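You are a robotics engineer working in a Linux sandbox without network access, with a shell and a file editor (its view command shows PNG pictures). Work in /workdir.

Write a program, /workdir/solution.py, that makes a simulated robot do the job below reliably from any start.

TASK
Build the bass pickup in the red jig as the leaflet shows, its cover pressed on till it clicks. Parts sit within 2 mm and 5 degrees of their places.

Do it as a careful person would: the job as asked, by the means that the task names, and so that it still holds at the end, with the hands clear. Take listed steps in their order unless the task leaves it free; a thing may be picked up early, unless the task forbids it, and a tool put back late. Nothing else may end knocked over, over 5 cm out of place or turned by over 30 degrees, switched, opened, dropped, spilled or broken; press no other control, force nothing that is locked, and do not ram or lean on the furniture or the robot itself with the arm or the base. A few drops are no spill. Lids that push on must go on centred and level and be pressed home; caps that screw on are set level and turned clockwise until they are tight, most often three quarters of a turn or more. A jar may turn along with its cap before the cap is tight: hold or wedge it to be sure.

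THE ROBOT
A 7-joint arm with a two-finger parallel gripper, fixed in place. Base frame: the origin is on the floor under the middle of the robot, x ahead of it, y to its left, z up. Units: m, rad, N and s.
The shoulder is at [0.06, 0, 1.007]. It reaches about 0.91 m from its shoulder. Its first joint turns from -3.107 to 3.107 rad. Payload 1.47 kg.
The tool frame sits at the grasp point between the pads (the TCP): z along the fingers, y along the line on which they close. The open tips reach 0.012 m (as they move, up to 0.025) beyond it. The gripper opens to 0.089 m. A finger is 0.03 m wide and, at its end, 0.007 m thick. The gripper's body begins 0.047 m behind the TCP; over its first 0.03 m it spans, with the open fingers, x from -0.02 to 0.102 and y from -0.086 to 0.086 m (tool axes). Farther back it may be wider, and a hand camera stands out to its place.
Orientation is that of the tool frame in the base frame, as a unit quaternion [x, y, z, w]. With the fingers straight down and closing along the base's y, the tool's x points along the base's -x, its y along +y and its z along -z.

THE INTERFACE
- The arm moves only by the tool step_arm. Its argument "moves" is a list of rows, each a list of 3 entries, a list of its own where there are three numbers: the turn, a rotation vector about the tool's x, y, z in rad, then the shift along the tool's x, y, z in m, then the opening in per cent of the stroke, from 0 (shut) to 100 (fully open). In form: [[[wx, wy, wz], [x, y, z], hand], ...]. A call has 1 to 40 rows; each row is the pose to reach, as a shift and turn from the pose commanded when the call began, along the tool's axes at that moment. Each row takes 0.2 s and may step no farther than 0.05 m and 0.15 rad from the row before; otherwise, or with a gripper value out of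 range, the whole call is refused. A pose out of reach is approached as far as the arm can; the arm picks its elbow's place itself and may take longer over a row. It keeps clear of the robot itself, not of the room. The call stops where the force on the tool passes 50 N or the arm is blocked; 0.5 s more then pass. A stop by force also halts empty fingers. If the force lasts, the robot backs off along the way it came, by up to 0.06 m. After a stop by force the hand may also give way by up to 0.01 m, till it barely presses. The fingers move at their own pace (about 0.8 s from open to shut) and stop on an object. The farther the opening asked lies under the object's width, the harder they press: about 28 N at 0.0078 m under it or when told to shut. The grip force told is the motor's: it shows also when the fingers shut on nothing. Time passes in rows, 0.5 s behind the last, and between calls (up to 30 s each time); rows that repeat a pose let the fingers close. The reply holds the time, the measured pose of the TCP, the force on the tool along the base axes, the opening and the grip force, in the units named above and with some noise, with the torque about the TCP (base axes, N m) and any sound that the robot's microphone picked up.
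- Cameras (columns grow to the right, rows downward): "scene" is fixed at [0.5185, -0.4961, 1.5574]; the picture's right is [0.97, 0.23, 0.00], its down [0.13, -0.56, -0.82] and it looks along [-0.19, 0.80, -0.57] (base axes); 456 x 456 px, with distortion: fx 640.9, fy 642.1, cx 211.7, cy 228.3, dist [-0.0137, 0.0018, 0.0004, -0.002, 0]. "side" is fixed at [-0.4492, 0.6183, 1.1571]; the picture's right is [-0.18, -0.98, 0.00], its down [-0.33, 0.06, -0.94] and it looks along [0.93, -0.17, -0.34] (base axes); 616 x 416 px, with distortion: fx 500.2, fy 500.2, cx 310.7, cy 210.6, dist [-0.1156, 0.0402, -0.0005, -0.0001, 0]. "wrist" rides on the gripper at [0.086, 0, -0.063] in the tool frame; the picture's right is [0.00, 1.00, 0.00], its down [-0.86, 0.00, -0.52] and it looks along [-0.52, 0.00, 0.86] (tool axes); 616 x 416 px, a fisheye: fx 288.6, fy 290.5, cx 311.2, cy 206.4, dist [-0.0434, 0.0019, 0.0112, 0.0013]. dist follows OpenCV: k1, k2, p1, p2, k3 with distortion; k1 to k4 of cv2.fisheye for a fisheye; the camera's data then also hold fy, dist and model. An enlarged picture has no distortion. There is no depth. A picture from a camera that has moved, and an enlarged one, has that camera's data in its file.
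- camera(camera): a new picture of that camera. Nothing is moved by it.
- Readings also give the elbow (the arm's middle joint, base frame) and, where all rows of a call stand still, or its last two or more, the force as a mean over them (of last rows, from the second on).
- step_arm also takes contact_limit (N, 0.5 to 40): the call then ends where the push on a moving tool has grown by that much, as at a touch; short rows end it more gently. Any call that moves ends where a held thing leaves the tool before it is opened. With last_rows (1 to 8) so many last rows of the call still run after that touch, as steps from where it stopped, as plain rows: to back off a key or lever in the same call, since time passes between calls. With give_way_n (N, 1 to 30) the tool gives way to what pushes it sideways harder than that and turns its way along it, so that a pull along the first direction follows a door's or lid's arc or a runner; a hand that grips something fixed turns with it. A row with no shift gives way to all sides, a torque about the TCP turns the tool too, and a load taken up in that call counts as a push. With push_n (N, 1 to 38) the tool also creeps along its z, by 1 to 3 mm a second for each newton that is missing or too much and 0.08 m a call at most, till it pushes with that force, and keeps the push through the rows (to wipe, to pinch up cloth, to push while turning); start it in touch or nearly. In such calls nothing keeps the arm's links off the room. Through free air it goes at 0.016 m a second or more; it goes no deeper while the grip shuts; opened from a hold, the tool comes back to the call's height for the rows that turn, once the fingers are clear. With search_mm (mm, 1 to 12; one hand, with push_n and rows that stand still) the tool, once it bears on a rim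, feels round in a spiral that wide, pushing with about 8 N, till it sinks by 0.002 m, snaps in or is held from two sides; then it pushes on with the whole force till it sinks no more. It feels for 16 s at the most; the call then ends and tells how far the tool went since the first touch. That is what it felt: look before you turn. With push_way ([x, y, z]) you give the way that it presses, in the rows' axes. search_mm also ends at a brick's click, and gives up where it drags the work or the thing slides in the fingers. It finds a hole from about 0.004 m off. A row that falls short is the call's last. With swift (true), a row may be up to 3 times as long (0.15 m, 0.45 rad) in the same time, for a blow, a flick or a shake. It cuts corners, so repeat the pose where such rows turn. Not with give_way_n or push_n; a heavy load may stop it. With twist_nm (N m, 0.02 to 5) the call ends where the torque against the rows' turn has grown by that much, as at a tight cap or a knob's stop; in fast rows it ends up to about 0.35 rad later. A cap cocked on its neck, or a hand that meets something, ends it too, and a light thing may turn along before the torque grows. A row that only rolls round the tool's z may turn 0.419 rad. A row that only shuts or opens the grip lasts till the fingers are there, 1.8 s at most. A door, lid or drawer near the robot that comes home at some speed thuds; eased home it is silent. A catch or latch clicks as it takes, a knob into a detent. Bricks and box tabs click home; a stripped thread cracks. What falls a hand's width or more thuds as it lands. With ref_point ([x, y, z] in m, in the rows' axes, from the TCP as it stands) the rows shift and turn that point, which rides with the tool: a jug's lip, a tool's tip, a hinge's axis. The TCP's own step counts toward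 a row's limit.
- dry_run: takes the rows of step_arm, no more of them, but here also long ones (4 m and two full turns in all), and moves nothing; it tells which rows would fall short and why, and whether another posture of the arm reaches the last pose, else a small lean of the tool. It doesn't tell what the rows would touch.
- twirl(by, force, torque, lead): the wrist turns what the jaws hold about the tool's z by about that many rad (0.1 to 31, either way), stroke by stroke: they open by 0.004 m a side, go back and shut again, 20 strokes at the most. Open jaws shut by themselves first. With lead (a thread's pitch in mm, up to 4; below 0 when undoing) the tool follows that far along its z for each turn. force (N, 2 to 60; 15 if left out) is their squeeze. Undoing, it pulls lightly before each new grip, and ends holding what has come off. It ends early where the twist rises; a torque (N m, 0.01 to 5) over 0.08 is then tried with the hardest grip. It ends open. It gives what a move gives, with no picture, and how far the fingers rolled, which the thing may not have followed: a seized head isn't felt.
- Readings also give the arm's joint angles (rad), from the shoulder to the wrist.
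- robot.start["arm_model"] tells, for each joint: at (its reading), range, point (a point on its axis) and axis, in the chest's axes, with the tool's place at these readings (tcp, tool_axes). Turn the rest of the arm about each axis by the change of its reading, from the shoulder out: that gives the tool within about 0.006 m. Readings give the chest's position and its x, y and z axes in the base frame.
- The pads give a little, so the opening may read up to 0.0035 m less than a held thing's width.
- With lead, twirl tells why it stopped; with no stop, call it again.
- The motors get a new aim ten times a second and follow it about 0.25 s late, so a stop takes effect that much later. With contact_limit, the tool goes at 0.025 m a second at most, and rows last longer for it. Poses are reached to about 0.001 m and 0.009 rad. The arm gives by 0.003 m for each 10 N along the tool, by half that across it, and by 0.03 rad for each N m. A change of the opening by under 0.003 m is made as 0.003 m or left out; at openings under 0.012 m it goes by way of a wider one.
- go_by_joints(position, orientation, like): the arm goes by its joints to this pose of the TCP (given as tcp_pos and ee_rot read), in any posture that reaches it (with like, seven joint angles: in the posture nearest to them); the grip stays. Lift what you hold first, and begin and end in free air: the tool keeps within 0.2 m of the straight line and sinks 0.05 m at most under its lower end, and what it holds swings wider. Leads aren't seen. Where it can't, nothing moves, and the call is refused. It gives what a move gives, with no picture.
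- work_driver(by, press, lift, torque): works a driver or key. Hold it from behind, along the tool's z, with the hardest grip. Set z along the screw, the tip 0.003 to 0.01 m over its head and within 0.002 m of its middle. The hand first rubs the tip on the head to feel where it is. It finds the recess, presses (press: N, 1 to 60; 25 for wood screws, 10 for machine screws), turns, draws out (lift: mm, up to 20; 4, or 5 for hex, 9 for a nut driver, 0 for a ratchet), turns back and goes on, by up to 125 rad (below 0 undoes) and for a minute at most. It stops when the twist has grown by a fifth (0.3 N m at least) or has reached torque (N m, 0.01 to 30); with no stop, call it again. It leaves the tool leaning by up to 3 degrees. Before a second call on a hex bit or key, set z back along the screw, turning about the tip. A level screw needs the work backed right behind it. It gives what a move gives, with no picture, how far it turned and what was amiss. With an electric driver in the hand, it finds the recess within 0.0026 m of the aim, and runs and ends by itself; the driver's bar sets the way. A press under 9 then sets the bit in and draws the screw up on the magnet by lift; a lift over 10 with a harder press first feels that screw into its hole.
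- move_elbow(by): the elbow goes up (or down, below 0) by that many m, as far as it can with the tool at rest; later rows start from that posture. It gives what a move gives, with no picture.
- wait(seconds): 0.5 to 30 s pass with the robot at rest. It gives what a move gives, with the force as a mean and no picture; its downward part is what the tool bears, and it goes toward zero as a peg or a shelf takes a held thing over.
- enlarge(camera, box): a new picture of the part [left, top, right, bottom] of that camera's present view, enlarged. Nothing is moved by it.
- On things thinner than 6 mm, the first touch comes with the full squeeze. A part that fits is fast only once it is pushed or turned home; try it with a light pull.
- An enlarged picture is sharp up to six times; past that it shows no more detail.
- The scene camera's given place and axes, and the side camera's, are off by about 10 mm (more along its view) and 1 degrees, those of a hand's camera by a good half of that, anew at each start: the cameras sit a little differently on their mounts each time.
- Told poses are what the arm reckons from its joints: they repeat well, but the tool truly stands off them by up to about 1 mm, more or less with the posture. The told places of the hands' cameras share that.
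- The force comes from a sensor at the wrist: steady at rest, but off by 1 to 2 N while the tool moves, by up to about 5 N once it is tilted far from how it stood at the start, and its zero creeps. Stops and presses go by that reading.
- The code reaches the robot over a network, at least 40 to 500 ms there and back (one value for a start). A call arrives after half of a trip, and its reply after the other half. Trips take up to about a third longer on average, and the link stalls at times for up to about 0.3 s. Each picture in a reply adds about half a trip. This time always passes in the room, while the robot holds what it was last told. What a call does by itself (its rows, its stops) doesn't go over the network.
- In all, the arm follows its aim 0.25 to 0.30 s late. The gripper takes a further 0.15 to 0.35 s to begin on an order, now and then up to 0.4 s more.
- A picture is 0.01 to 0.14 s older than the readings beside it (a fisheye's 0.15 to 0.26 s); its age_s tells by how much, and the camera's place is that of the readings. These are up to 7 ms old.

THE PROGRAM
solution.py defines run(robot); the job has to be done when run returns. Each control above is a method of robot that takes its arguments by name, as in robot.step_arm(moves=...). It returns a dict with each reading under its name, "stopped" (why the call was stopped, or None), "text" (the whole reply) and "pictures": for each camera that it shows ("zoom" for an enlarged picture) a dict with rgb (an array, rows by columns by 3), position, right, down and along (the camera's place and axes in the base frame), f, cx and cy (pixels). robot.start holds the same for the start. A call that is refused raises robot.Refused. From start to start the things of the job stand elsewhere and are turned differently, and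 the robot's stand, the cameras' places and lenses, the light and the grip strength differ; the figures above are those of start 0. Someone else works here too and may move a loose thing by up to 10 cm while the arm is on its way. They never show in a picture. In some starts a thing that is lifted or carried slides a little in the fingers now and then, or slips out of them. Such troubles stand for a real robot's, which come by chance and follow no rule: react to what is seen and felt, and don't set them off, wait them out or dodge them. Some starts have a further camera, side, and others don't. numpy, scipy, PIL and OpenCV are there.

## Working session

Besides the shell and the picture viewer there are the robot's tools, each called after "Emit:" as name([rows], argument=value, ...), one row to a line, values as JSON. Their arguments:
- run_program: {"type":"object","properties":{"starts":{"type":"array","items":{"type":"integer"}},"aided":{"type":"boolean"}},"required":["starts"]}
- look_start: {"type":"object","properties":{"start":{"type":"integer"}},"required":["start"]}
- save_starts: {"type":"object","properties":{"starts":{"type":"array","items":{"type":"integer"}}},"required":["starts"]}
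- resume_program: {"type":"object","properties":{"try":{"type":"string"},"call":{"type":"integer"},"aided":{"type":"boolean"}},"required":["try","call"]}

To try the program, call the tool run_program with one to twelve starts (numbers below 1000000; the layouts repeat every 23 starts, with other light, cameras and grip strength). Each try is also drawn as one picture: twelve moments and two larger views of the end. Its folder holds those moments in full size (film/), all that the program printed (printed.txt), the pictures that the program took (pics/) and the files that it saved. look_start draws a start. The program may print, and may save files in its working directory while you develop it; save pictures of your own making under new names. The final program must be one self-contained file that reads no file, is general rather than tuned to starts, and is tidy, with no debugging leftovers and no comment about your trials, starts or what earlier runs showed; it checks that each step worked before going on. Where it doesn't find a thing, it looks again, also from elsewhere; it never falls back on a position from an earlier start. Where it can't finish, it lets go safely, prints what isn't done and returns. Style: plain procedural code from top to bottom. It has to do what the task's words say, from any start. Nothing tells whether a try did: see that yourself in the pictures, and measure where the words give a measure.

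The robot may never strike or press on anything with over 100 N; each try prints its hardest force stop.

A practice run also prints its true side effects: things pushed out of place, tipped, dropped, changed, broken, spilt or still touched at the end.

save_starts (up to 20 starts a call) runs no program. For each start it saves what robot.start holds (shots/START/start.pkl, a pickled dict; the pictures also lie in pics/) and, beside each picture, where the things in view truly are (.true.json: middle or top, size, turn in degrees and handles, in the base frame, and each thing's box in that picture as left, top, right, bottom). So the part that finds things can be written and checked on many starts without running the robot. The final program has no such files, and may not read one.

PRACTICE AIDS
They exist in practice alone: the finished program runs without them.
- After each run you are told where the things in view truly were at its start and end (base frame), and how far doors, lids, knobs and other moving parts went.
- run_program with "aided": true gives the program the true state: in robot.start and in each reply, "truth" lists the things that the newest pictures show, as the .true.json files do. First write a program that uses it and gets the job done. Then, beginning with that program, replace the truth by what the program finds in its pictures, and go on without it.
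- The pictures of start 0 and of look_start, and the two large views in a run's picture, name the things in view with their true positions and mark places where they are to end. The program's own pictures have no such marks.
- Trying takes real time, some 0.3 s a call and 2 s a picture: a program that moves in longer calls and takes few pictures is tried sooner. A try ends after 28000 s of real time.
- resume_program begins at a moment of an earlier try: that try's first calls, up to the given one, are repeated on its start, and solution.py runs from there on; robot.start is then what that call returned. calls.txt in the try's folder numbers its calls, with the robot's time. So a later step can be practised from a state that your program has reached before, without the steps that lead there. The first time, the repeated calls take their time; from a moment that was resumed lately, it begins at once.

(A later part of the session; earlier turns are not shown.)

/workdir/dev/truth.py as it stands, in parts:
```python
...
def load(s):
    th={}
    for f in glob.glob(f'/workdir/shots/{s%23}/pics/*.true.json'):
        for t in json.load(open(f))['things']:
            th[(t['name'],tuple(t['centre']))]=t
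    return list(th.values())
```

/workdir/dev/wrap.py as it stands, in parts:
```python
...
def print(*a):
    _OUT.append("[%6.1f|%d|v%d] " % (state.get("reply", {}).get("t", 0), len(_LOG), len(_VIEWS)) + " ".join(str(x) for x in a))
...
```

```bash
cd /workdir; cat src/d_fit.py src/e_jig.py
```

```text
# ---------------------------------------------------------------- fitting shapes to edges

def outline(half_length, half_width, radius, spacing=2.0):
    """Points (mm) round a rounded rectangle, with their outward normals."""
    points, normals = [], []
    halves = np.array([half_length, half_width])
    for quarter, corner in enumerate([(1, 1), (-1, 1), (-1, -1), (1, -1)]):
        normal = np.array([np.cos(quarter * np.pi / 2), np.sin(quarter * np.pi / 2)]).round()
        along = np.array([-normal[1], normal[0]])
        straight = np.abs(along) @ halves - radius
        count = int(np.ceil(straight / spacing * (2 if straight < 15 else 1))) if straight > 1 else 0
        for t in (np.arange(count) + 0.5) / max(count, 1) * 2 - 1:
            points.append(normal * halves + along * t * straight)
            normals.append(normal)
        count = int(np.clip(np.ceil(radius * 1.2), 2, 7)) if radius else 0
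        for angle in (quarter + (np.arange(count) + 0.5) / max(count, 1)) * np.pi / 2:
            normals.append(np.array([np.cos(angle), np.sin(angle)]))
            points.append(corner * (halves - radius) + radius * normals[-1])
    return np.c_[points, np.zeros(len(points))], np.c_[normals, np.zeros(len(points))]


def rims(kind):
    """The level edges of a shape: points (m), the normals of their side faces, and +1 on top or -1 below."""
    if kind not in state["rims"]:
        parts = []
        for x, y, half_length, half_width, radius, bottom, top in SHAPES[kind]:
            points, normals = outline(half_length, half_width, radius)
            parts += [(points + (x, y, z), normals, np.full(len(points), side)) for z, side in ((top, 1), (bottom, -1))]
        for x, y, radius in HOLES.get(kind, []):
            points, normals = outline(radius, radius, radius)
            parts.append((points + (x, y, SHAPES[kind][0][6]), -normals, np.ones(len(points))))
        points, normals, sides = (np.concatenate(column) for column in zip(*parts))
        state["rims"][kind] = points * MM, normals, sides
    return state["rims"][kind]


def boxes_of(kind, pose, shrink=0.0):
    """A shape's prisms as boxes (pose of the middle, half sizes); rounded ones may be shrunk to lie inside."""
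    return [(pose @ pose_of(MM * np.array([x, y, (bottom + top) / 2])),
             MM * np.array([half_length - shrink * radius, half_width - shrink * radius, (top - bottom) / 2]))
            for x, y, half_length, half_width, radius, bottom, top in SHAPES[kind]]


def finger_boxes(tool, gap, margin=0.0, stroke=0.0):
    """Boxes round the fingers and their links, as they sweep from this gap to one wider by the stroke."""
    tip = tip_reach(gap)
    boxes = []
    for inner, outer, top, bottom, half_width in ((0, 7, 40, 0, 15), (7, 14, 34, 16, 15), (2, 23, 50, 32, 17), (2, 36, 85, 48, 19)):
        outer += stroke / MM / 2
        for side in (-1, 1):
            middle = (0, side * (gap / 2 + MM * (inner + outer) / 2), tip - MM * (top + bottom) / 2)
            boxes.append((tool @ pose_of(middle), MM * np.array([half_width, (outer - inner) / 2, (top - bottom) / 2]) + margin))
    return boxes


def hand_boxes(tool, gap, stroke=0.0):
    """Boxes round the fingers, the gripper's body, the wrist and the camera."""
    parts = (((0, 0, -63), (22, 55, 17)), ((0, 0, -200), (45, 60, 122)), ((62, 0, -80), (43, 32, 34)))
    return finger_boxes(tool, gap, stroke=stroke) + [(tool @ pose_of(MM * np.array(at)), MM * np.array(half)) for at, half in parts]


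def hidden(eye, points, boxes):
    """Which points a box hides from the eye."""
    poses, halves = np.array([box[0] for box in boxes]), np.array([box[1] for box in boxes])[:, None]
    origin = np.einsum("bij,bi->bj", poses[:, :3, :3], eye - poses[:, :3, 3])[:, None]
    rays = (points - eye) @ poses[:, :3, :3] + 1e-12
    first, second = (-halves - origin) / rays, (halves - origin) / rays
    enter, leave = np.minimum(first, second).max(-1), np.maximum(first, second).min(-1)
    return np.any((enter < leave) & (leave > 0) & (enter < 1 - 0.5 * MM / np.linalg.norm(points - eye, axis=1)), axis=0)


def visible_edges(kind, pose, view, screens):
    """Points and directions, in the shape's own frame, of the edges that show in a view."""
    eye = apply(inverse(pose), view["camera"][:3, 3])
    points, normals, sides = rims(kind)
    sight = unit(eye - points)
    facing = np.maximum(np.sum(sight * normals, 1), sight[:, 2] * sides) > 0.08
    points, directions = [points[facing]], [np.cross(UP, normals[facing])]
    for x, y, half_length, _, radius, bottom, top in SHAPES[kind]:
        if radius == half_length and radius != 3.9:
            flank = unit(np.cross(UP, eye - MM * np.array([x, y, 0]))) * radius
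            heights = np.linspace(bottom + 1.5, top - 1.5, 8)
            points.append(MM * np.array([(x, y, z) + side * flank for z in heights for side in (-1, 1)]))
            directions.append(np.tile(UP, (16, 1)))
    points, directions = np.concatenate(points), np.concatenate(directions)
    placed = apply(pose, points)
    boxes = boxes_of(kind, pose, 0.3) + finger_boxes(view["tool"], view["gap"], 0.3 * MM) + list(screens)
    keep = in_picture(view, project(view, placed)) & ~hidden(view["camera"][:3, 3], placed, boxes)
    return points[keep], directions[keep]


def find_edges(view, points, directions, reach):
    """Looks across each projected edge for a colour step: where it is, the way across, its offset and strength."""
    pixels = project(view, points)
    along = unit(project(view, points + 0.1 * MM * directions) - pixels)
    across = along[:, ::-1] * (1, -1)
    step = max(0.5, reach / 8)
    offsets = np.arange(-np.ceil(2 * reach / step) - 3, np.ceil(2 * reach / step) + 4) * step
    track = pixels[:, None] + across[:, None] * offsets[:, None]
    profile = sum(sample(view["image"], track + k * along[:, None], cv2.BORDER_REPLICATE) for k in (-1.2, 0, 1.2)) / 3
    slope = np.linalg.norm(gaussian_filter1d(profile, 1.4, axis=1, order=1), axis=2) / 0.5
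    strength = slope / (profile.mean((1, 2))[:, None] + 25)
    peaks = (slope[:, 1:-1] >= slope[:, :-2]) & (slope[:, 1:-1] > slope[:, 2:])
    merit = peaks * np.sqrt(strength[:, 1:-1]) * np.exp(-0.5 * (offsets[1:-1] / reach) ** 2)
    rows, best = np.arange(len(points)), merit.argmax(1) + 1
    before, peak, after = slope[rows, best - 1], slope[rows, best], slope[rows, best + 1]
    offset = offsets[best] + step * np.clip(0.5 * (before - after) / np.minimum(before - 2 * peak + after, -1e-6), -1, 1)
    return pixels + across * offset[:, None], across, offset, np.clip((strength[rows, best] - 0.015) / 0.06, 0, 1)


def fit_shape(kind, pose, views, slack, reaches=(3.0, 2.0, 1.2, 0.7, 0.4), screens=(), axes=np.eye(3), prior=None):
    """Fits a shape's pose to the edges in some views.

    slack says how far the pose is thought to be from the prior, along (mm) and about (degrees) the given axes.
    reaches are the distances (mm) within which edges are sought, round by round.
    Returns the pose and the share of its edges that were found.
    """
    prior = pose if prior is None else prior
    middle = MM * UP * (SHAPES[kind][0][5] + SHAPES[kind][0][6]) / 2
    stiffness = np.kron(np.eye(2), axes.T) / (np.array(slack) * np.repeat([MM, DEG], 3))[:, None]
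    support = 0.0
    for reach in reaches:
        jacobians, offsets, weights, scales = [], [], [], []
        centre = apply(pose, middle)
        for view in views:
            points, directions = visible_edges(kind, pose, view, screens)
            if len(points) < 6:
                continue
            points = apply(pose, points)
            sight = points - view["camera"][:3, 3]
            depth = sight @ view["camera"][:3, 2]
            scale = max(1.2, reach * MM * view["focal"][0] / depth.mean())
            _, across, offset, weight = find_edges(view, points, directions @ pose[:3, :3].T, scale)
            sideways = across @ view["camera"][:3, :2].T
            gradient = (sideways - np.outer(np.sum(sideways * sight, 1) / depth, view["camera"][:3, 2]))
            gradient *= view["focal"][0] / depth[:, None]
            jacobians.append(np.c_[gradient, np.cross(points - centre, gradient)])
            offsets.append(offset)
            weights.append(weight)
            scales.append(np.full(len(points), scale))
        if not jacobians:
            return pose, 0.0
        jacobian, offset, weight, scale = (np.concatenate(column) for column in (jacobians, offsets, weights, scales))
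        away = np.r_[centre - apply(prior, middle), turn_vector(pose[:3, :3] @ prior[:3, :3].T)]
        change = np.zeros(6)
        for _ in range(4):
            robust = weight / (1 + ((offset - jacobian @ change) / (0.5 * scale)) ** 2) / np.maximum(1.5, 0.6 * scale) ** 2
            change = np.linalg.solve((jacobian.T * robust) @ jacobian + stiffness.T @ stiffness,
                                     jacobian.T @ (robust * offset) - stiffness.T @ stiffness @ away)
        support = float(np.mean(weight * np.exp(-0.5 * ((offset - jacobian @ change) / scale * 1.3) ** 2)))
        rotation = turn(change[3:]) @ pose[:3, :3]
        pose = pose_of(centre + change[:3] - rotation @ middle, rotation)
    return pose, support


# ---------------------------------------------------------------- the jig and the camera's mount

def spot_jig(view, height):
    """The rough pose of a red slab of the jig's size that lies on light wood, and how well it matches."""
    step = 2 * MM
    grid = plane_grid(pose_of((0.2, 0.1, height)), 0.85, 0.95, step)
    red, green, blue = np.moveaxis(sample(view["image"], project(view, grid)) + 3, -1, 0)
    reddish = cv2.morphologyEx(np.uint8((red > 1.45 * green) & (red > 1.45 * blue) & (green < 1.45 * blue)),
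                               cv2.MORPH_OPEN, np.ones((3, 3)))
    woody = (red > 0.95 * green) & (red < 1.5 * green) & (green > 1.18 * blue)
    best, best_merit = None, 0.3
    for contour in cv2.findContours(reddish, cv2.RETR_EXTERNAL, cv2.CHAIN_APPROX_SIMPLE)[0]:
        (u, v), size, angle = cv2.minAreaRect(contour)
        misfit = np.abs(np.log(np.maximum(sorted(size), 1) * step / (0.092, 0.150))).sum()
        place = grid[0, 0] + (u * step, v * step, 0)
        if misfit > 1.0 or np.linalg.norm(place - SHOULDER) > 0.85:
            continue
        inside = cv2.fillConvexPoly(np.zeros_like(reddish), cv2.convexHull(contour), 1)
        ring = cv2.dilate(inside, np.ones((21, 21))) > cv2.dilate(inside, np.ones((7, 7)))
        merit = woody[ring].mean() * (1 - 0.5 * misfit)
        if merit > best_merit:
            yaw = angle * DEG + (np.pi / 2 if size[0] < size[1] else 0)
            best, best_merit = level_pose(place, yaw), merit
    return best, best_merit


def look_from_above(robot, point):
    """Takes the hand high over a point and returns the wide picture of its camera."""
    for heading in (150, -150, 100, -100):
        if go_by_joints(robot, looking_pose(point, 0.37, heading * DEG, 31 * DEG)):
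            take_readings(robot.wait(seconds=0.5), 0.4)
            return make_view(robot.camera(camera="wrist")["pictures"]["wrist"])
    return None


def find_jig(robot):
    """Spots the jig in the first pictures, or else by looking round, and confirms it from above."""
    spotted = [spot_jig(make_view(picture), USUAL_JIG_HEIGHT) for picture in robot.start["pictures"].values()]
    spotted = [(pose[:3, 3], merit) for pose, merit in spotted if pose is not None]
    votes = [sum(merit for other, merit in spotted if np.linalg.norm(other - place) < 0.1) + own for place, own in spotted]
    places = [spotted[index][0] for index in np.argsort(votes)[::-1]]
    places += [(0.06 + 0.55 * np.cos(a), 0.55 * np.sin(a), USUAL_JIG_HEIGHT) for a in DEG * np.array([40, 0, 80, -40, -80])]
    for place in places:
        for _ in range(2):
            view = look_from_above(robot, np.array(place))
            jig = spot_jig(view, USUAL_JIG_HEIGHT)[0] if view else None
            if jig is None:
                break
            if np.linalg.norm(jig[:3, 3] - place) < 0.12:
                return jig
            place = jig[:3, 3]
    raise Trouble("the red jig was not found")


def fit_jig_alone(view, height):
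    """The jig's pose as one view shows it, whatever the error of the camera's place."""
    rough = spot_jig(view, height)[0]
    if rough is None:
        return None, 0.0
    sight = unit(rough[:3, 3] - view["camera"][:3, 3])
    fits = [fit_shape("jig", shifted(rough, sight * far), [view], (20, 20, 20, 1.5, 1.5, 5), (5, 4, 3, 2, 1.2, 0.7, 0.4, 0.4))
            for far in (-0.03, -0.015, 0, 0.015, 0.03)]
    return max(fits, key=lambda fit: fit[1])


def feel_jig_top(robot, jig):
    """The height of the jig's top, by a light touch of the fingertips in its middle."""
    state["opening"] = 0.014
    above = jig[:3, 3] + UP * (tip_reach(0.014) + 0.035)
    heading = tool_angles(state["aim"])[0]
    move(robot, tool_pose(above, heading))
    for depth, stride in ((0.07, 0.004), (0.006, 0.001)):
        if move(robot, shifted(state["aim"], -UP * depth), stride, contact_limit=2.5):
            raise Trouble("the jig's top was not felt")
        height = state["tool"][2, 3] - tip_reach(state["gap"])
        move(robot, shifted(state["aim"], UP * 0.003))
    state["opening"] = STROKE
    move(robot, shifted(state["aim"], UP * 0.05))
    return height


def sight_jig(view, jig):
    """Where the jig's edges are in a view, or None if it does not show well."""
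    seen, support = fit_jig_alone(view, jig[2, 3])
    if support < 0.4:
        return None
    seen = seen if seen[:3, 0] @ jig[:3, 0] > 0 else seen @ level_pose(0, np.pi)
    points, directions = visible_edges("jig", seen, view, ())
    pixels, across, _, weight = find_edges(view, apply(seen, points), directions @ seen[:3, :3].T, 1.5)
    weight *= np.select([points[:, 2] > 2 * MM, np.abs(points[:, 2] + 2 * MM) < 1.5 * MM], [1.0, 0.5], 0.0)
    return {"view": view, "points": points, "pixels": pixels, "across": across * weight[:, None], "place": seen[:3, 3]}


def fit_mount(sightings, jig):
    """The camera's mount and the jig's pose on which all sightings agree; the jig's height stays as given."""
    def unpack(x):
        return pose_of(CAMERA_PLACE + x[:3], turn(x[3:6]) @ CAMERA_AXES), level_pose((x[6], x[7], jig[2, 3]), x[8])

    def misfits(x):
        mount, pose = unpack(x)
        pixels = [project(dict(one["view"], camera=one["view"]["tool"] @ mount), apply(pose, one["points"])) for one in sightings]
        return np.concatenate([np.sum((there - one["pixels"]) * one["across"], 1) for there, one in zip(pixels, sightings)])

    result = least_squares(misfits, np.r_[np.zeros(6), jig[:2, 3], yaw_of(jig)], loss="soft_l1", f_scale=0.7, x_scale=0.001)
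    if np.median(np.abs(result.fun)) > 1.5:
        raise Trouble("the views of the jig do not agree")
    return unpack(result.x)


def calibrate(robot, jig):
    """Finds the jig exactly and how the hand's camera sits on its mount, from views round the jig and a touch on it."""
    corners = MM * np.array([(a * 90, b * 60, 0) for a, b in CORNERS])
    sightings = []
    for heading, distance, aside in ((150, 0.26, 0.09), (90, 0.17, 0), (30, 0.24, -0.09), (-30, 0.17, 0),
                                     (-90, 0.26, 0.09), (-90, 0.26, -0.09), (-150, 0.17, 0)):
        pose = looking_pose(jig[:3, 3], distance, heading * DEG) @ pose_of((0, aside, 0))
        if joint_angles(pose) is not None and move(robot, pose, rest=2):
            sightings.append(sight_jig(take_view(robot, apply(jig, corners)), jig))
    sightings = [one for one in sightings if one]
    if len(sightings) < 3:
        raise Trouble("the jig was not seen clearly")
    jig[:3, 3] = np.mean([one["place"] for one in sightings], axis=0)
    jig[2, 3] = feel_jig_top(robot, jig)
    state["mount"], jig = fit_mount(sightings, jig)
    state["jig"] = jig if jig[:2, 1] @ (jig[:2, 3] - SHOULDER[:2]) > 0 else jig @ level_pose(0, np.pi)
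    measure_wood([one["view"] for one in sightings])


def begin(robot):
    model = robot.start["arm_model"]
    state.clear()
    state.update(arm={key: np.array(value) for key, value in model.items()}, chest=robot.start["chest position"],
                 mount=pose_of(CAMERA_PLACE, CAMERA_AXES), lens=make_view(robot.start["pictures"]["wrist"]),
                 opening=STROKE, rims={})
    state["arm"]["axis"] = unit(state["arm"]["axis"])
    take_readings(robot.start)
```

```bash
cd /workdir; cat src/f_find.py
```

```text
# ---------------------------------------------------------------- finding the parts

def middle_of(kind):
    return MM * UP * (SHAPES[kind][0][5] + SHAPES[kind][0][6]) / 2


def half_sizes(kind):
    return np.array([SHAPES[kind][0][2] * MM, SHAPES[kind][0][3] * MM, middle_of(kind)[2]])


def centre_of(thing):
    return apply(thing["pose"], middle_of(thing["kind"]))


def fixed_boxes():
    """The table, the kit's board and the jig."""
    return [box for kind in ("table", "board", "jig") for box in boxes_of(kind, state["jig"])]


def thing_boxes(things):
    return [box for thing in things for box in boxes_of(thing["kind"], thing["pose"])]


def ground(points, boxes):
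    """The height of what lies under some points, the boxes being about level."""
    heights = np.full(points.shape[:-1], -np.inf)
    for pose, half in boxes:
        inside = np.all(np.abs(apply(inverse(pose), points)[..., :2]) < half[:2], axis=-1)
        heights = np.maximum(heights, np.where(inside, pose[2, 3] + half[2], -np.inf))
    return np.maximum(heights, state["jig"][2, 3] + SHAPES["table"][0][6] * MM)


def measure_wood(views):
    """The colour of the board round the jig, which serves as the reference for all colours."""
    ring = apply(state["jig"], MM * np.array([[(x, y, -12) for x in range(-90, 91, 10) for y in (-75, -65, 65, 75)]]))
    colours = [sample(view["image"], project(view, ring))[in_picture(view, project(view, ring))] for view in views]
    state["wood"] = np.median(np.concatenate(colours), axis=0)


def likeness(view, kind):
    """How much each pixel has the colour of a kind of part, from 0 to 1."""
    if kind not in view:
        image = cv2.GaussianBlur(view["image"], (0, 0), 1.0)
        red, green, blue = np.moveaxis(np.log((image + 4) / np.float32(state["wood"] + 4)), -1, 0)
        (warm, warm_spread), (cool, cool_spread), (darkest, brightest) = COLOURS[kind]
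        brightness = (red + green + blue) / 3
        outside = np.maximum(0, np.maximum(darkest - brightness, brightness - brightest))
        distance = ((red - green - warm) / warm_spread) ** 2 + ((blue - green - cool) / cool_spread) ** 2 + (outside / 0.1) ** 2
        glare = (image[..., 1] > 240) * (kind in ("baseplate", "pole"))
        view[kind] = np.uint8(255 * np.maximum(1 / (1 + distance ** 2 / 2), glare))
    return view[kind]


def open_pixels(view, boxes):
    """A mask of the pixels that neither the fingers nor these boxes take up."""
    mask = np.full(view["image"].shape[:2], 255, np.uint8)
    lattice = np.stack(np.meshgrid(*[np.linspace(-1, 1, 5)] * 3), -1).reshape(-1, 3)
    for pose, half in finger_boxes(view["tool"], view["gap"], MM) + boxes:
        pixels = project(view, apply(pose, lattice * half))
        pixels = pixels[np.abs(pixels).max(1) < 9000]
        if len(pixels) > 2:
            cv2.fillConvexPoly(mask, cv2.convexHull(np.int32(pixels.round())), 0)
    return mask


def plan_view(kind, views, masks, grid):
    """A kind's likeness on a level grid, as a mean over the views, and the number of views at each point."""
    total, count = 0.0, 0.0
    for view, mask in zip(views, masks):
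        pixels = cv2.resize(np.float32(project(view, grid[1::3, 1::3])), grid.shape[1::-1])
        seen = sample(mask, pixels) / np.float32(255)
        total, count = total + seen * sample(likeness(view, kind), pixels) / np.float32(255), count + seen
    return total / np.maximum(count, 1), count


def find_leaflet(views):
    """A box round the leaflet that leans behind the board, from the white line of its foot."""
    table = state["jig"] @ pose_of((0, 0.18, -0.02))
    grid = plane_grid(table, 0.36, 0.06, MM)
    white = plan_view("pole", views, [open_pixels(view, []) for view in views], grid)[0]
    white = cv2.morphologyEx(np.uint8(white > 0.3), cv2.MORPH_OPEN, np.ones((3, 25)))
    columns = np.nonzero(white.any(0))[0]
    if len(columns) < 150:
        return []
    foot = white.argmax(0)[columns]
    slope, offset = least_squares(lambda line: line[0] * columns + line[1] - foot, (0, np.median(foot)), loss="cauchy").x
    rows = np.clip(slope * columns + offset + 2, 0, len(white) - 1).astype(int)
    columns = columns[white[rows, columns] > 0]
    runs = np.split(columns, np.nonzero(np.diff(columns) > 30)[0] + 1)
    left, right = max(runs, key=len)[[0, -1]] + (-10, 10)
    middle = MM * np.array([(left + right) / 2 - 360, slope * (left + right) / 2 + offset - 61.5, 0])
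    sheet = table @ level_pose(middle, slope) @ pose_of(rotation=turn((-LEAFLET_LEAN, 0, 0)))
    return [(sheet @ pose_of((0, 0.02, 0.17)), np.array([MM * (right - left) / 2, 0.02, 0.17]))]


def stencil(half, round_ends, yaw, step):
    """A filter that answers to a patch of this size and turn that stands out from its surroundings."""
    reach = int((np.hypot(*half[:2]) + 0.005) / step) + 1
    points = plane_grid(level_pose(0, -yaw), (reach + 0.5) * step, (reach + 0.5) * step, step)
    points = np.abs(points + turn(-UP * yaw) @ (step / 2, step / 2, 0))[..., :2]
    radius = half[1] if round_ends else 0
    beyond = points - half[:2] + radius
    distance = np.linalg.norm(np.maximum(beyond, 0), axis=-1) + np.minimum(beyond.max(-1), 0) - radius
    inside, ring = distance < -0.5 * MM, (distance > 1.5 * MM) & (distance < 5 * MM)
    return np.float32(inside / inside.sum() - 0.8 * ring / ring.sum())


def candidates(kind, posture, views, masks, area):
    """Places (centre, yaw, merit) where a part in this posture shows in the views, the best first."""
    frame, half_length, half_width = area
    half = np.abs(posture) @ half_sizes(kind)
    step = MM if kind == "pole" else 1.5 * MM
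    yaws = [0] if half[0] == half[1] else np.arange(0, np.pi, 0.2 if kind == "pole" else 0.087)
    round_ends = kind in ("coil", "pole") and posture[2, 2] > 0.5
    stencils = [stencil(half, round_ends, yaw, step) for yaw in yaws]
    lift = half[2] * (1.5 if kind == "pole" and not round_ends else 2)
    levels = [-0.020, -0.012, -0.004] + [0.002, 0.021] * bool(state["built"])
    found = []
    for level in levels:
        grid = plane_grid(frame @ pose_of(UP * (level + lift)), half_length, half_width, step)
        grid = grid[:grid.shape[0] // 3 * 3, :grid.shape[1] // 3 * 3]
        picture = plan_view(kind, views, masks, grid)[0]
        merits = np.array([cv2.filter2D(picture, -1, one, borderType=cv2.BORDER_CONSTANT) for one in stencils])
        merit = merits.max(0)
        for row, column in np.argwhere((merit > 0.25) & (merit == cv2.dilate(merit, np.ones((9, 9))))):
            yaw = yaw_of(frame) + yaws[merits[:, row, column].argmax()]
            found.append((grid[row, column] - UP * (lift - half[2]), yaw, merit[row, column]))
    found.sort(key=lambda entry: -entry[2])
    return [entry for index, entry in enumerate(found)
            if all(np.linalg.norm((entry[0] - other[0])[:2]) > max(0.3 * half[0], 0.006) for other in found[:index])]


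def resting_poses(kind, posture, centre, yaw):
    """The poses in which a part at about this place can rest on what is known, then some that need another support."""
    half = np.abs(posture) @ half_sizes(kind)
    flat = np.stack(np.meshgrid(*[np.linspace(-h, h, int(h / 0.0015) + 2) for h in half[:2] * 0.95], 0), -1).reshape(-1, 3)
    heights = ground(apply(level_pose(centre, yaw), flat), fixed_boxes() + thing_boxes(state["built"]))
    resting = []
    for x, y in 0.25 * np.minimum(half[:2], 0.02) * np.array([(0, 0)] + CORNERS):
        plane = linprog((x, y, 1), -np.c_[flat[:, :2], np.ones(len(flat))], -heights,
                        bounds=[(-0.55, 0.55), (-0.55, 0.55), (None, None)]).x
        if all(np.abs((plane - other) * (half[0], half[1], 1)).max() > MM for other in resting):
            resting.append(plane)
    propped = [(0, 0, centre[2] - half[2])]
    if half[0] > half[1]:
        slopes = [(sign * min(0.35, 0.005 / half[0]), 0) for sign in (-1, 1)] + [(0, sign * 0.35) for sign in (-1, 1)]
        propped += [(x, y, heights.min() + abs(x) * half[0] + abs(y) * half[1]) for x, y in slopes[:2 if kind == "pole" else 4]]
    poses = []
    for x_slope, y_slope, height in resting + propped:
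        normal = unit(np.array([-x_slope, -y_slope, 1]))
        forward = unit(np.array([1, 0, x_slope]))
        rotation = turn(UP * yaw) @ np.stack([forward, np.cross(normal, forward), normal], 1) @ posture
        place = np.r_[centre[:2], height + half[2] / normal[2]]
        poses.append(pose_of(place - rotation @ middle_of(kind), rotation))
    return poses[:len(resting)], poses[len(resting):]


def colour_match(kind, pose, views, screens):
    """How much a part's upturned face has its colour, as a mean over the views that show it, and their number."""
    half = half_sizes(kind)
    face = np.abs(pose[2, :3]).argmax()
    spread = np.array([0.35, 0.35, 0.8] if kind == "pole" else [0.85, 0.7, 0.7])
    points = np.stack(np.meshgrid(*[np.linspace(-1, 1, n) for n in (9, 4, 4)]), -1).reshape(-1, 3) * spread * half
    if kind == "pole" and face != 2:
        points = apply(pose, points * UP + middle_of(kind)) + UP * half[0] + np.cross(UP, pose[:3, 2]) * points[:, :1]
    else:
        points[:, face] = np.sign(pose[2, face]) * half[face]
        for x, y, radius in HOLES.get(kind, []) * int(face == 2):
            points = points[np.hypot(points[:, 0] - x * MM, points[:, 1] - y * MM) > (radius + 1) * MM]
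        points = apply(pose, points + middle_of(kind))
    total, count = 0.0, 0.0
    for view in views:
        pixels = project(view, points)
        seen = in_picture(view, pixels) & ~hidden(view["camera"][:3, 3], points, finger_boxes(view["tool"], view["gap"]) + screens)
        total += np.sum(sample(likeness(view, kind), pixels[None])[0] * seen) / 255 / len(points)
        count += seen.mean()
    return total / max(count, 0.5), count


def judge(kind, pose, support, views, screens):
    """A fitted part as a thing, with a merit from its edges, its colour and the number of views that show it."""
    match, count = colour_match(kind, pose, views, screens)
    merit = np.sqrt(support) * match ** (1.0 if kind == "pole" else 0.5) * min(1.0, 0.7 + 0.15 * count)
    return {"kind": kind, "pose": pose, "merit": merit, "views": views, "match": match, "support": support, "count": count}


def settle_on(kind, posture, centre, yaw, views, screens):
    """The best fit among the ways in which a part can rest at a place."""
    best = {"merit": 0}
    slack = (6, 6, 0.5, 0.3, 0.3, 1) if kind == "pole" and posture[2, 2] > 0.5 else (6, 6, 0.5, 0.7, 1, 6)
    for starts, doubt, looseness in zip(resting_poses(kind, posture, centre, yaw), (1.0, 0.88), (1, 4)):
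        for start in starts if best["merit"] < 0.8 else []:
            fit = fit_shape(kind, start, views, np.array(slack) * looseness, screens=screens, axes=turn(UP * yaw))
            thing = judge(kind, *fit, views, screens)
            if thing["merit"] * doubt > best["merit"]:
                best = dict(thing, merit=thing["merit"] * doubt)
    return best


def detect(views, area, known):
    """The parts that some views show within an area, besides the known ones."""
    found = []
    for kind in COLOURS:
        wanted = COUNTS[kind] - sum(thing["kind"] == kind for thing in state["built"])
        screens = state["leaflet"] + thing_boxes(known + found)
        masked = screens + boxes_of("jig", state["jig"])[1:]
        masks = [open_pixels(view, [(pose, half + MM) for pose, half in masked]) for view in views]
        options = []
        for posture in ([np.eye(3)] + ([turn(TOPPLED[kind])] if kind in TOPPLED else [])) * (wanted > 0):
            for centre, yaw, merit in candidates(kind, posture, views, masks, area)[:wanted + 1 + wanted // 2]:
                showing = [view for view in views if in_picture(view, project(view, centre), -20)]
                options.append(dict(settle_on(kind, posture, centre, yaw, showing, screens), cm=merit))
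        chosen = []
        for thing in sorted(options, key=lambda option: -option["merit"]):
            if thing["merit"] > 0.35 and not any(overlap(thing, other) for other in chosen):
                if colour_match(kind, thing["pose"], thing["views"], screens + thing_boxes(chosen))[1] > 0.5 * thing["count"]:
                    chosen.append(thing)
        found += chosen[:wanted + (kind == "pole")]
    return found


def overlap(thing, other):
    """Whether two things take up the same room."""
    return gaps(boxes_of(thing["kind"], thing["pose"], 0.3)[:1], boxes_of(other["kind"], other["pose"], 0.3)[:1]).min() < -1.5 * MM


def gaps(boxes, others):
    """How far apart each pair of boxes is at the least; below zero they overlap."""
    first, second = np.array([box[0] for box in boxes])[:, None], np.array([box[0] for box in others])[None]
    axes = [np.swapaxes(side[..., :3, :3], -1, -2) for side in np.broadcast_arrays(first, second)]
    crossed = np.cross(axes[0][..., :, None, :], axes[1][..., None, :, :]).reshape(len(boxes), len(others), 9, 3)
    ways = unit(np.concatenate(axes + [crossed + 1e-7 * axes[0][..., :1, :]], axis=2))
    extent = np.abs(ways @ first[..., :3, :3]) @ np.array([box[1] for box in boxes])[:, None, :, None]
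    extent += np.abs(ways @ second[..., :3, :3]) @ np.array([box[1] for box in others])[None, :, :, None]
    return (np.abs(ways @ (second - first)[..., :3, 3:]) - extent).max((2, 3))
```

```bash
cd /workdir; cat src/g_plan.py; cat dev/wrap.py dev/lib.py dev/build.sh dev/main_survey.py dev/evalplan.py
```

```text
# ---------------------------------------------------------------- planning grips

def obstacles(things, room):
    """Boxes that the hand has to keep out of: the furniture and what is built, widened by the room, and loose things."""
    level = fixed_boxes() + thing_boxes(state["built"])
    return ([(pose, half + (room, room, 0)) for pose, half in level] + [(pose, half + room) for pose, half in thing_boxes(things)]
            + [(pose, half + room + MM) for pose, half in state["leaflet"]])


def near(boxes, point, distance):
    """Those boxes that come within a distance of a point."""
    return [box for box in boxes if np.linalg.norm(np.maximum(np.abs(apply(inverse(box[0]), point)) - box[1], 0)) < distance]


def upright(thing):
    return abs(thing["pose"][2, 2]) > 0.7


def seat_pose(kind, seat):
    base = state["jig"] if kind == "baseplate" else state["built"][0]["pose"]
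    return base @ pose_of(MM * np.array(seat))


def grip_frames(thing):
    """Frames in a part's middle whose y is a line along which the fingers can close and whose z is up.

    Each comes with the half sizes of the two faces that the pads would meet, the y size being half the width.
    """
    kind, rotation, half = thing["kind"], thing["pose"][:3, :3], half_sizes(thing["kind"])
    if kind == "pole" and upright(thing):
        turns = [(rotation @ turn(UP * yaw), half * (0, 1, 0.93)) for yaw in np.arange(0, np.pi, 15 * DEG)]
    elif kind == "pole":
        side = unit(np.cross(UP, rotation[:, 2]))
        frame = np.stack([rotation[:, 2], side, np.cross(rotation[:, 2], side)], 1)
        turns = [(frame, np.array([0.93 * half[2], half[1], 0])), (frame @ turn(UP * np.pi / 2), half[[0, 2, 1]] * (0.7, 1, 0.7))]
    elif upright(thing):
        turns = [(rotation, half - (SHAPES[kind][0][4] * MM, 0, 0))]
    else:
        frame = rotation @ turn((np.sign(rotation[2, 1]) * -np.pi / 2, 0, 0))
        turns = [(frame @ turn(UP * np.pi / 2), half[[2, 0, 1]]) if 2 * half[0] < STROKE - 0.006 else (frame, half[[0, 2, 1]])]
    return [(pose_of(centre_of(thing), frame @ turn(UP * flip)), half) for frame, half in turns for flip in (0, np.pi)]


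def pinch(frame, half, shift, pitch, roll):
    """The tool pose at which both pads just reach a part's faces, the width they meet and the width they must pass."""
    rotation = turn((roll, 0, 0)) @ turn((0, -pitch, 0)) @ FINGERS_DOWN
    faces = np.stack(np.meshgrid(np.linspace(-1, 1, 41), (-1, 1), (-1, 1)), -1).reshape(2, -1, 3) * half @ rotation
    middle = np.array([shift, 0, half[2]]) @ rotation
    covered = np.abs(faces[..., 0] - middle[0]) < 0.0141
    if not covered.any(1).all():
        return None
    depth = np.where(covered, faces[..., 2], np.inf).min(1).max()
    width = 2 * half[1] * np.cos(roll) + half[2] * abs(np.sin(roll))
    place = rotation @ (middle[0], 0, depth - tip_reach(width))
    return frame @ pose_of(place, rotation), width, np.ptp(faces[..., 1])


def approach(tool):
    """The way out of a grip: back along the fingers, or straight up where they lean far."""
    return -tool[:3, 2] if tool[2, 2] < -0.8 else UP


def fit_in(kind, seat, hold, width):
    """The best way to bring a held part to its seat: its pose there, the height at which to let go, and the cost."""
    best = None
    others = [thing for thing in state["things"] if thing is not state.get("held")]
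    boxes = near(obstacles(others, 0.2 * MM), seat[:3, 3], 0.25)
    heading = tool_angles(state["aim"])[0]
    spin = yaw_of(pose_of(rotation=FINGERS_DOWN) @ hold) if kind == "pole" else 0
    for yaw in np.arange(4) * np.pi / 2 if kind == "pole" else (0, np.pi):
        pose = seat @ level_pose(0, yaw + spin)
        tool = pose @ inverse(hold)
        for lift in MM * np.arange(0, DROPS[kind] + 0.1, 0.5):
            if gaps(hand_boxes(shifted(tool, UP * lift), width, release_stroke(width)), boxes).min() > (0.2 * MM if kind != "baseplate" else -0.1 * MM):
                cost = 150 * lift + 0.15 * abs(tool_angles(tool)[0] - heading) + 0.5 * abs(np.sin(yaw))
                if (best is None or cost < best["cost"]) and joint_angles(shifted(tool, UP * 0.02)) is not None:
                    best = {"pose": pose, "lift": lift, "cost": cost}
                break
    return best


def release_stroke(width):
    """How much the fingers open to let go in a tight place; the gripper has no small openings."""
    return max(0.004, 0.0122 - width)


def steep_grip(frame, half):
    """A grip with the pads' corners on the rear end of a lying pole, from which a quarter turn of the hand stands it up."""
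    rotation = turn((0, -STEEP, 0)) @ FINGERS_DOWN
    corner = np.array([0.004 - half[0], 0, 0.5 * MM - half[1]])
    return frame @ pose_of(corner - rotation @ (-0.015, 0, tip_reach(2 * half[1])), rotation)


def steep_plans(thing, others):
    for frame, half in grip_frames(thing)[:2]:
        tool = steep_grip(frame, half)
        clear = gaps(hand_boxes(tool, 2 * half[1], 0.009), obstacles(others, 3 * MM))
        if abs(frame[2, 0]) < 0.1 and clear[:2].min() > -0.6 * MM and clear[2:].min() > 3 * MM:
            if all(joint_angles(shifted(tool, UP * lift)) is not None for lift in (0, 0.05)):
                yield {"thing": thing, "tool": tool, "width": 2 * half[1], "opening": 2 * half[1] + 0.009,
                       "floor": 0.5 * MM, "direct": False, "cost": 10}


def plan_grip(thing, seat, others):
    """The best grip on a thing, or None. It is direct if the part can go from it straight into the seat."""
    kind = thing["kind"]
    lying = kind == "pole" and not upright(thing)
    wanted, least = MM * np.array((4.2, 2.2) if lying else BITES[kind])
    best = next(steep_plans(thing, others), None) if lying and seat is not None else None
    options = []
    for frame, half in grip_frames(thing):
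        shifts = (0, 4, -4, 9, -9) if half[0] < 0.02 else (0, 4, -4, 8, -8, 13, -13, 20, -20, 28, -28, 36, -36, 44, -44)
        for shift in MM * np.array(shifts):
            for pitch in DEG * np.array((0, 6, -6, 12, -12, 18, -18, 24, -24, 32)):
                for roll in DEG * np.array((0, 5, -5, 10, -10, 15, -15, 20, -20)):
                    cost = 60 * abs(shift) + 6 * abs(pitch) + 14 * abs(roll) + 20 * (roll != 0 or not upright(thing))
                    options.append((cost, frame, half, shift, pitch, roll))
    surroundings = [(spare * MM, near(obstacles(others, room * MM), centre_of(thing), 0.25), penalty)
                    for spare, room, penalty in ((5.5, 6, 0), (4, 3, 0.8), (3, 1.5, 2), (2, 0.7, 5))]
    for cost, frame, half, shift, pitch, roll in sorted(options, key=lambda option: option[0]):
        if best and cost >= best["cost"]:
            break
        pinched = pinch(frame, half, shift, pitch, roll)
        if pinched is None or abs(shift) > half[0] + 0.0095:
            continue
        touching, width, passage = pinched
        for spare, boxes, penalty in surroundings:
            opening = min(STROKE, max(passage + 2 * spare, 0.0122))
            if best and cost + penalty >= best["cost"]:
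                break
            room = gaps(hand_boxes(touching @ pose_of((0, 0, least)), width, opening - width), boxes).min()
            if room < 0.4 * MM:
                continue
            if any(joint_angles(shifted(touching, approach(touching) * lift)) is None for lift in (0.025, -least)):
                break
            bites = [bite for bite in np.linspace(wanted, least, 7)
                     if gaps(hand_boxes(touching @ pose_of((0, 0, bite)), width, opening - width), boxes).min() >= 0.4 * MM]
            for bite in bites:
                tool = touching @ pose_of((0, 0, bite))
                seating = None
                if seat is not None and roll == 0 and upright(thing):
                    seating = fit_in(kind, seat, inverse(tool) @ thing["pose"], width)
                total = cost + penalty + 2.5 * (wanted - bite) / (wanted - least) + 0.2 * abs(tool_angles(tool)[0])
                total += seating["cost"] if seating else 20 * (roll == 0 and upright(thing))
                if best is None or total < best["cost"]:
                    floor = gaps(hand_boxes(tool, width, opening - width), fixed_boxes() + thing_boxes(state["built"])).min()
                    best = {"thing": thing, "tool": tool, "width": width, "opening": opening, "floor": floor,
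                            "direct": bool(seating), "cost": total, "info": (shift / MM, pitch / DEG, roll / DEG, bite / MM, spare / MM, seating and seating["lift"] / MM)}
                if seating or seat is None or roll != 0:
                    break
    return best




# ---- development logging (not part of the final program)
import pickle as _pk, time as _tm, traceback as _tb
_LOG = []
_run = run
_take_view = take_view
_VIEWS = []
def take_view(robot, points):
    v = _take_view(robot, points)
    _VIEWS.append(dict(v, image=v["image"].astype(np.uint8), t=state["reply"].get("t"), call=len(_LOG), held=state.get("held"),
                       things=[{k: x for k, x in t.items() if k != "views"} for t in state.get("things", [])]))
    return v
class _Proxy:
    def __init__(self, robot): self.r = robot; self.start = robot.start; self.Refused = robot.Refused
    def __getattr__(self, name):
        def call(**kw):
            reply = getattr(self.r, name)(**kw)
            _LOG.append((name, kw, {k: v for k, v in reply.items() if k != "pictures"}))
            return reply
        return call
_OUT = []
def print(*a):
    _OUT.append("[%6.1f|%d|v%d] " % (state.get("reply", {}).get("t", 0), len(_LOG), len(_VIEWS)) + " ".join(str(x) for x in a))
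def run(robot):
    np.set_printoptions(precision=4, suppress=True, linewidth=200)
    t0 = _tm.time()
    try:
        _run(_Proxy(robot))
    except Exception:
        print("CRASH", _tb.format_exc())
    keep = {k: v for k, v in state.items() if k not in ("views", "lens", "things", "detail")}
    keep["things"] = [{k: x for k, x in t.items() if k != "views"} for t in state.get("things", [])]
    _pk.dump({"log": _LOG, "views": _VIEWS, "state": keep}, open("log.pkl", "wb"))
    print("real", round(_tm.time() - t0), "cpu", round(_tm.process_time()), "views", len(_VIEWS))
    open("dev.txt", "w").write("\n".join(_OUT) + "\n")
    import builtins
    builtins.print(_OUT[-2][-150:])
import sys,glob,pickle,numpy as np,cv2
sys.path.insert(0,'/workdir/dev')
from truth import load
np.set_printoptions(precision=4,suppress=True,linewidth=200)
src=''.join(open(f).read() for f in sorted(glob.glob('/workdir/src/[a-z]_*.py')))
S={}
exec(compile(src,'sol','exec'),S)
globals().update({k:v for k,v in S.items() if not k.startswith('__')})
def load_run(r):
    d=pickle.load(open(r+'/log.pkl','rb'))
    state.clear(); state.update(d['state']); state['rims']={}
    for v in d['views']:
        v['image']=v['image'].astype(np.float32)
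        v['camera']=v['tool']@state['mount']
    return d
def survey(k):
    r=glob.glob(f'/workdir/runs/01[012]_start{46+k}')[0]
    d=load_run(r)
    return d['views'][d['state']['first']:], d['views'][:d['state']['first']]
KIND={'brass baseplate':'baseplate','bar magnet':'magnet','wooden spacer':'spacer','wound coil':'coil','steel pole piece':'pole','white pickup cover':'cover'}
def truth(k):
    return [dict(t,kind=KIND[t['name']],c=np.array(t['centre'])) for t in load(k) if t['name'] in KIND]
_survey=survey
def survey(k):
    views,cal=_survey(k)
    state['mount'],state['jig']=pickle.load(open('/workdir/dev/recal.pkl','rb'))[k]
    for v in views+cal: v['camera']=v['tool']@state['mount']
    return views,cal
cd /workdir
cat src/[a-y]_*.py > solution.py
if [ -n "$2" ]; then cat $2 >> solution.py; else cat src/z_*.py >> solution.py; fi
if [ "$1" != final ]; then cat dev/wrap.py >> solution.py; fi
python3 -m py_compile solution.py && wc -l solution.py
def run(robot):
    begin(robot)
    jig = find_jig(robot)
    jig = state["jig"] = calibrate(robot, jig)
    print("jig", jig[:3, 3], yaw_of(jig) / DEG, "mount", (state["mount"][:3, 3] - CAMERA_PLACE) / MM, turn_vector(state["mount"][:3, :3] @ CAMERA_AXES.T))
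    state["first"] = len(_VIEWS)
    for x, y in [(-.20, .04), (-.20, -.12), (-.04, -.12), (-.04, .04), (.12, .04), (.12, -.12), (.28, -.12), (.28, .04)]:
        point = apply(jig, (x, y, -0.01))
        for heading, lean in ((-70, 14), (-40, 14), (-110, 14), (-20, 20), (0, 28), (-150, 14)):
            a = azimuth(point) + heading * DEG
            pose = looking_pose(point, 0.27, heading * DEG, 20 * DEG, lean * DEG * np.array([np.sin(a), -np.cos(a), 0]))
            if joint_angles(pose) is not None and np.linalg.norm((apply(pose, (0, 0, -0.3)) - SHOULDER)[:2]) > 0.2:
                break
        ok = move(robot, pose, rest=2)
        print(x, y, heading, ok, state["joints"], state["reply"]["t"])
        take_view(robot, apply(jig, [(x + .14 * a, y + .14 * b, -0.01) for a, b in CORNERS]))
import sys,time; sys.path.insert(0,'/workdir/dev')
from lib import *
for k in [int(a) for a in sys.argv[1:]]:
    survey(k); d=pickle.load(open(f'/tmp/det{k}.pkl','rb')); state['leaflet']=d[-1]; state['things']=[t for t in d[:-1]]; state['built']=[]; t0=time.time(); out=[]
    for kind,seat in STEPS:
        sp=seat_pose(kind,seat); plans=[]
        c=[t for t in state['things'] if t['kind']==kind and t['merit']>0.43]
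        for t in sorted(c,key=lambda t:not upright(t)):
            state['held']=t
            p=plan_grip(t,sp,[o for o in state['things'] if o is not t])
            if p: plans.append(p)
            if p and p['cost']<3.5: break
        if not plans: out.append(kind+' NONE'); t=c[0]
        else:
            p=min(plans,key=lambda p:p['cost']); t=p['thing']
            if p['cost']>3.5: out.append('%s c%.0f %s %s'%(kind[:4],p['cost'],'' if p['direct'] else 'RELAY',np.round([x if x is not None else -1 for x in p['info']],1) if 'info' in p else 'steep'))
        state['things']=[o for o in state['things'] if o is not t]; state['built'].append({'kind':kind,'pose':sp})
    print(k,'%.0fs'%(time.time()-t0),'; '.join(' '.join(o.split()) for o in out))
```

View /workdir/start0/pics/000_scene.png

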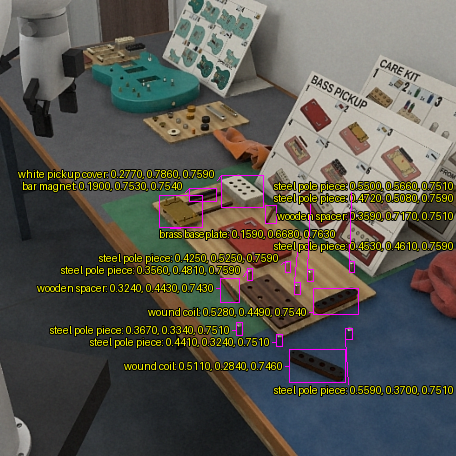

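```bash
cd /workdir; ls runs | tr '\n' ' '; ls runs/012_start68; cat dev/sheet.py dev/truth.py; python3 -c "
import json
d=json.load(open('shots/3/pics/000_scene.true.json'))
print(json.dumps(d)[:1500])"
```

```text
003_start1 004_start1 005_start1 006_start3 007_start3 008_start3 009_start23 009_start29 010_start46 010_start48 010_start50 010_start53 011_start47 011_start49 011_start51 011_start52 011_start54 011_start55 011_start56 011_start57 011_start58 011_start59 012_start60 012_start61 012_start62 012_start63 012_start64 012_start65 012_start66 012_start67 012_start68 calls.txt
dev.txt
film
film.png
log.pkl
pics
printed.txt
solution.py
import pickle,sys,cv2,numpy as np
d=pickle.load(open(sys.argv[1]+'/log.pkl','rb'))
idx=[int(a) for a in sys.argv[3:]] or list(range(d['state'].get('first',0),len(d['views'])))
ims=[d['views'][i]['image'] for i in idx]
cols=min(len(ims),4 if len(ims)>4 else 2)
while len(ims)%cols: ims.append(0*ims[0])
S=np.vstack([np.hstack(ims[i:i+cols]) for i in range(0,len(ims),cols)])
if S.shape[1]>2000: S=cv2.resize(S,None,fx=2000/S.shape[1],fy=2000/S.shape[1],interpolation=cv2.INTER_AREA)
cv2.imwrite(sys.argv[2],S[...,::-1])
import pickle,json,glob,numpy as np
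def load(s):
    th={}
    for f in glob.glob(f'/workdir/shots/{s%23}/pics/*.true.json'):
        for t in json.load(open(f))['things']:
            th[(t['name'],tuple(t['centre']))]=t
    return list(th.values())
{"time_s": 0.0, "things": [{"name": "brass baseplate", "centre": [0.435, 0.41, 0.763], "size": [0.108, 0.054, 0.017], "yaw": -90.0, "tilt": 0, "foot_top_z": [0.755, 0.772], "box": [71, 349, 160, 415]}, {"name": "bar magnet", "centre": [0.513, 0.483, 0.751], "size": [0.072, 0.013, 0.006], "yaw": 16.0, "tilt": 0, "foot_top_z": [0.748, 0.754], "box": [12, 369, 61, 397]}, {"name": "wooden spacer", "centre": [0.491, 0.41, 0.758], "size": [0.072, 0.006, 0.006], "yaw": -90.0, "tilt": 0, "foot_top_z": [0.755, 0.761], "box": [68, 342, 113, 374]}, {"name": "wound coil", "centre": [0.535, 0.03, 0.754], "size": [0.098, 0.022, 0.013], "yaw": -115.0, "tilt": 0, "foot_top_z": [0.748, 0.761], "box": [223, 224, 275, 246]}, {"name": "wooden spacer", "centre": [0.612, 0.282, 0.751], "size": [0.072, 0.006, 0.006], "yaw": 114.0, "tilt": 0, "foot_top_z": [0.748, 0.754], "box": [98, 267, 123, 296]}, {"name": "wound coil", "centre": [0.356, -0.063, 0.746], "size": [0.098, 0.022, 0.013], "yaw": -10.0, "tilt": 0, "foot_top_z": [0.74, 0.753], "box": [340, 240, 388, 274]}, {"name": "steel pole piece", "centre": [0.622, 0.169, 0.759], "size": [0.01, 0.01, 0.022], "yaw": -153.0, "tilt": 0, "foot_top_z": [0.748, 0.77], "box": [156, 239, 162, 252]}, {"name": "steel pole piece", "centre": [0.463, 0.108, 0.759], "size": [0.01, 0.01, 0.022], "yaw": 75.0, "tilt": 0, "foot_top_z": [0.748, 0.77], "box": [248, 261, 254, 272]}, {"name": "steel pole piece", "centre": [0.549, -0.089, 0.751], "size": [0.01, 0.01, 0.02
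```

```bash
cd /workdir; python3 dev/sheet.py runs/011_start49 /tmp/s.png; cat runs/011_start49/dev.txt | cut -c1-200; head -c 1500 runs/011_start49/calls.txt
```

```text
[  32.1|23|v7] jig [0.5144 0.2304 0.7609] -89.9565871126624 mount [ 1.848   1.5694 -7.149 ] [-0.0013 -0.0082 -0.0028]
[  35.8|24|v7] -0.2 0.04 -70 True [ 0.969  0.599 -0.162  1.354 -0.159  1.147  1.405] 35.8
[  38.0|26|v8] -0.2 -0.12 -70 True [ 1.141  0.215 -0.077  1.909 -0.269  0.988  1.522] 38.0
[  39.9|28|v9] -0.04 -0.12 -70 True [ 1.028 -0.154 -0.145  2.34  -0.33   0.937  1.616] 39.9
[  41.9|30|v10] -0.04 0.04 -70 True [ 0.935  0.283 -0.311  1.834 -0.182  0.991  1.457] 41.9
[  43.9|32|v11] 0.12 0.04 -70 True [ 0.806  0.101 -0.428  2.066 -0.253  0.951  1.531] 43.9
[  45.8|34|v12] 0.12 -0.12 -70 True [ 0.888 -0.433 -0.298  2.564 -0.435  1.025  1.751] 45.8
[  47.9|36|v13] 0.28 -0.12 -70 True [ 0.625 -0.525 -0.471  2.594 -0.539  1.089  1.848] 47.9
[  49.8|38|v14] 0.28 0.04 -70 True [ 0.651  0.08  -0.59   2.098 -0.243  0.949  1.524] 49.8
[  49.8|39|v15] real 98 cpu 3 views 15
1 2.4 s go_by_joints
2 3.5 s wait
3 3.6 s camera
4 5.6 s step_arm
5 5.7 s enlarge
6 8.6 s step_arm
7 8.7 s enlarge
8 11.6 s step_arm
9 11.7 s enlarge
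10 14.7 s step_arm
11 14.7 s enlarge
12 17.6 s step_arm
13 17.7 s enlarge
14 19.9 s step_arm
15 20.0 s enlarge
16 22.9 s step_arm
17 23.0 s enlarge
18 24.9 s step_arm
19 27.2 s step_arm
20 28.0 s step_arm
21 29.8 s step_arm
22 30.6 s step_arm
23 32.1 s step_arm
24 35.8 s step_arm
25 36.1 s enlarge
26 38.0 s step_arm
27 38.1 s enlarge
28 39.9 s step_arm
29 40.0 s enlarge
30 41.9 s step_arm
31 42.0 s enlarge
32 43.9 s step_arm
33 44.0 s enlarge
34 45.8 s step_arm
35 45.9 s enlarge
36 47.9 s step_arm
37 48.0 s enlarge
38 49.8 s step_arm
39 49.9 s enlarge
```

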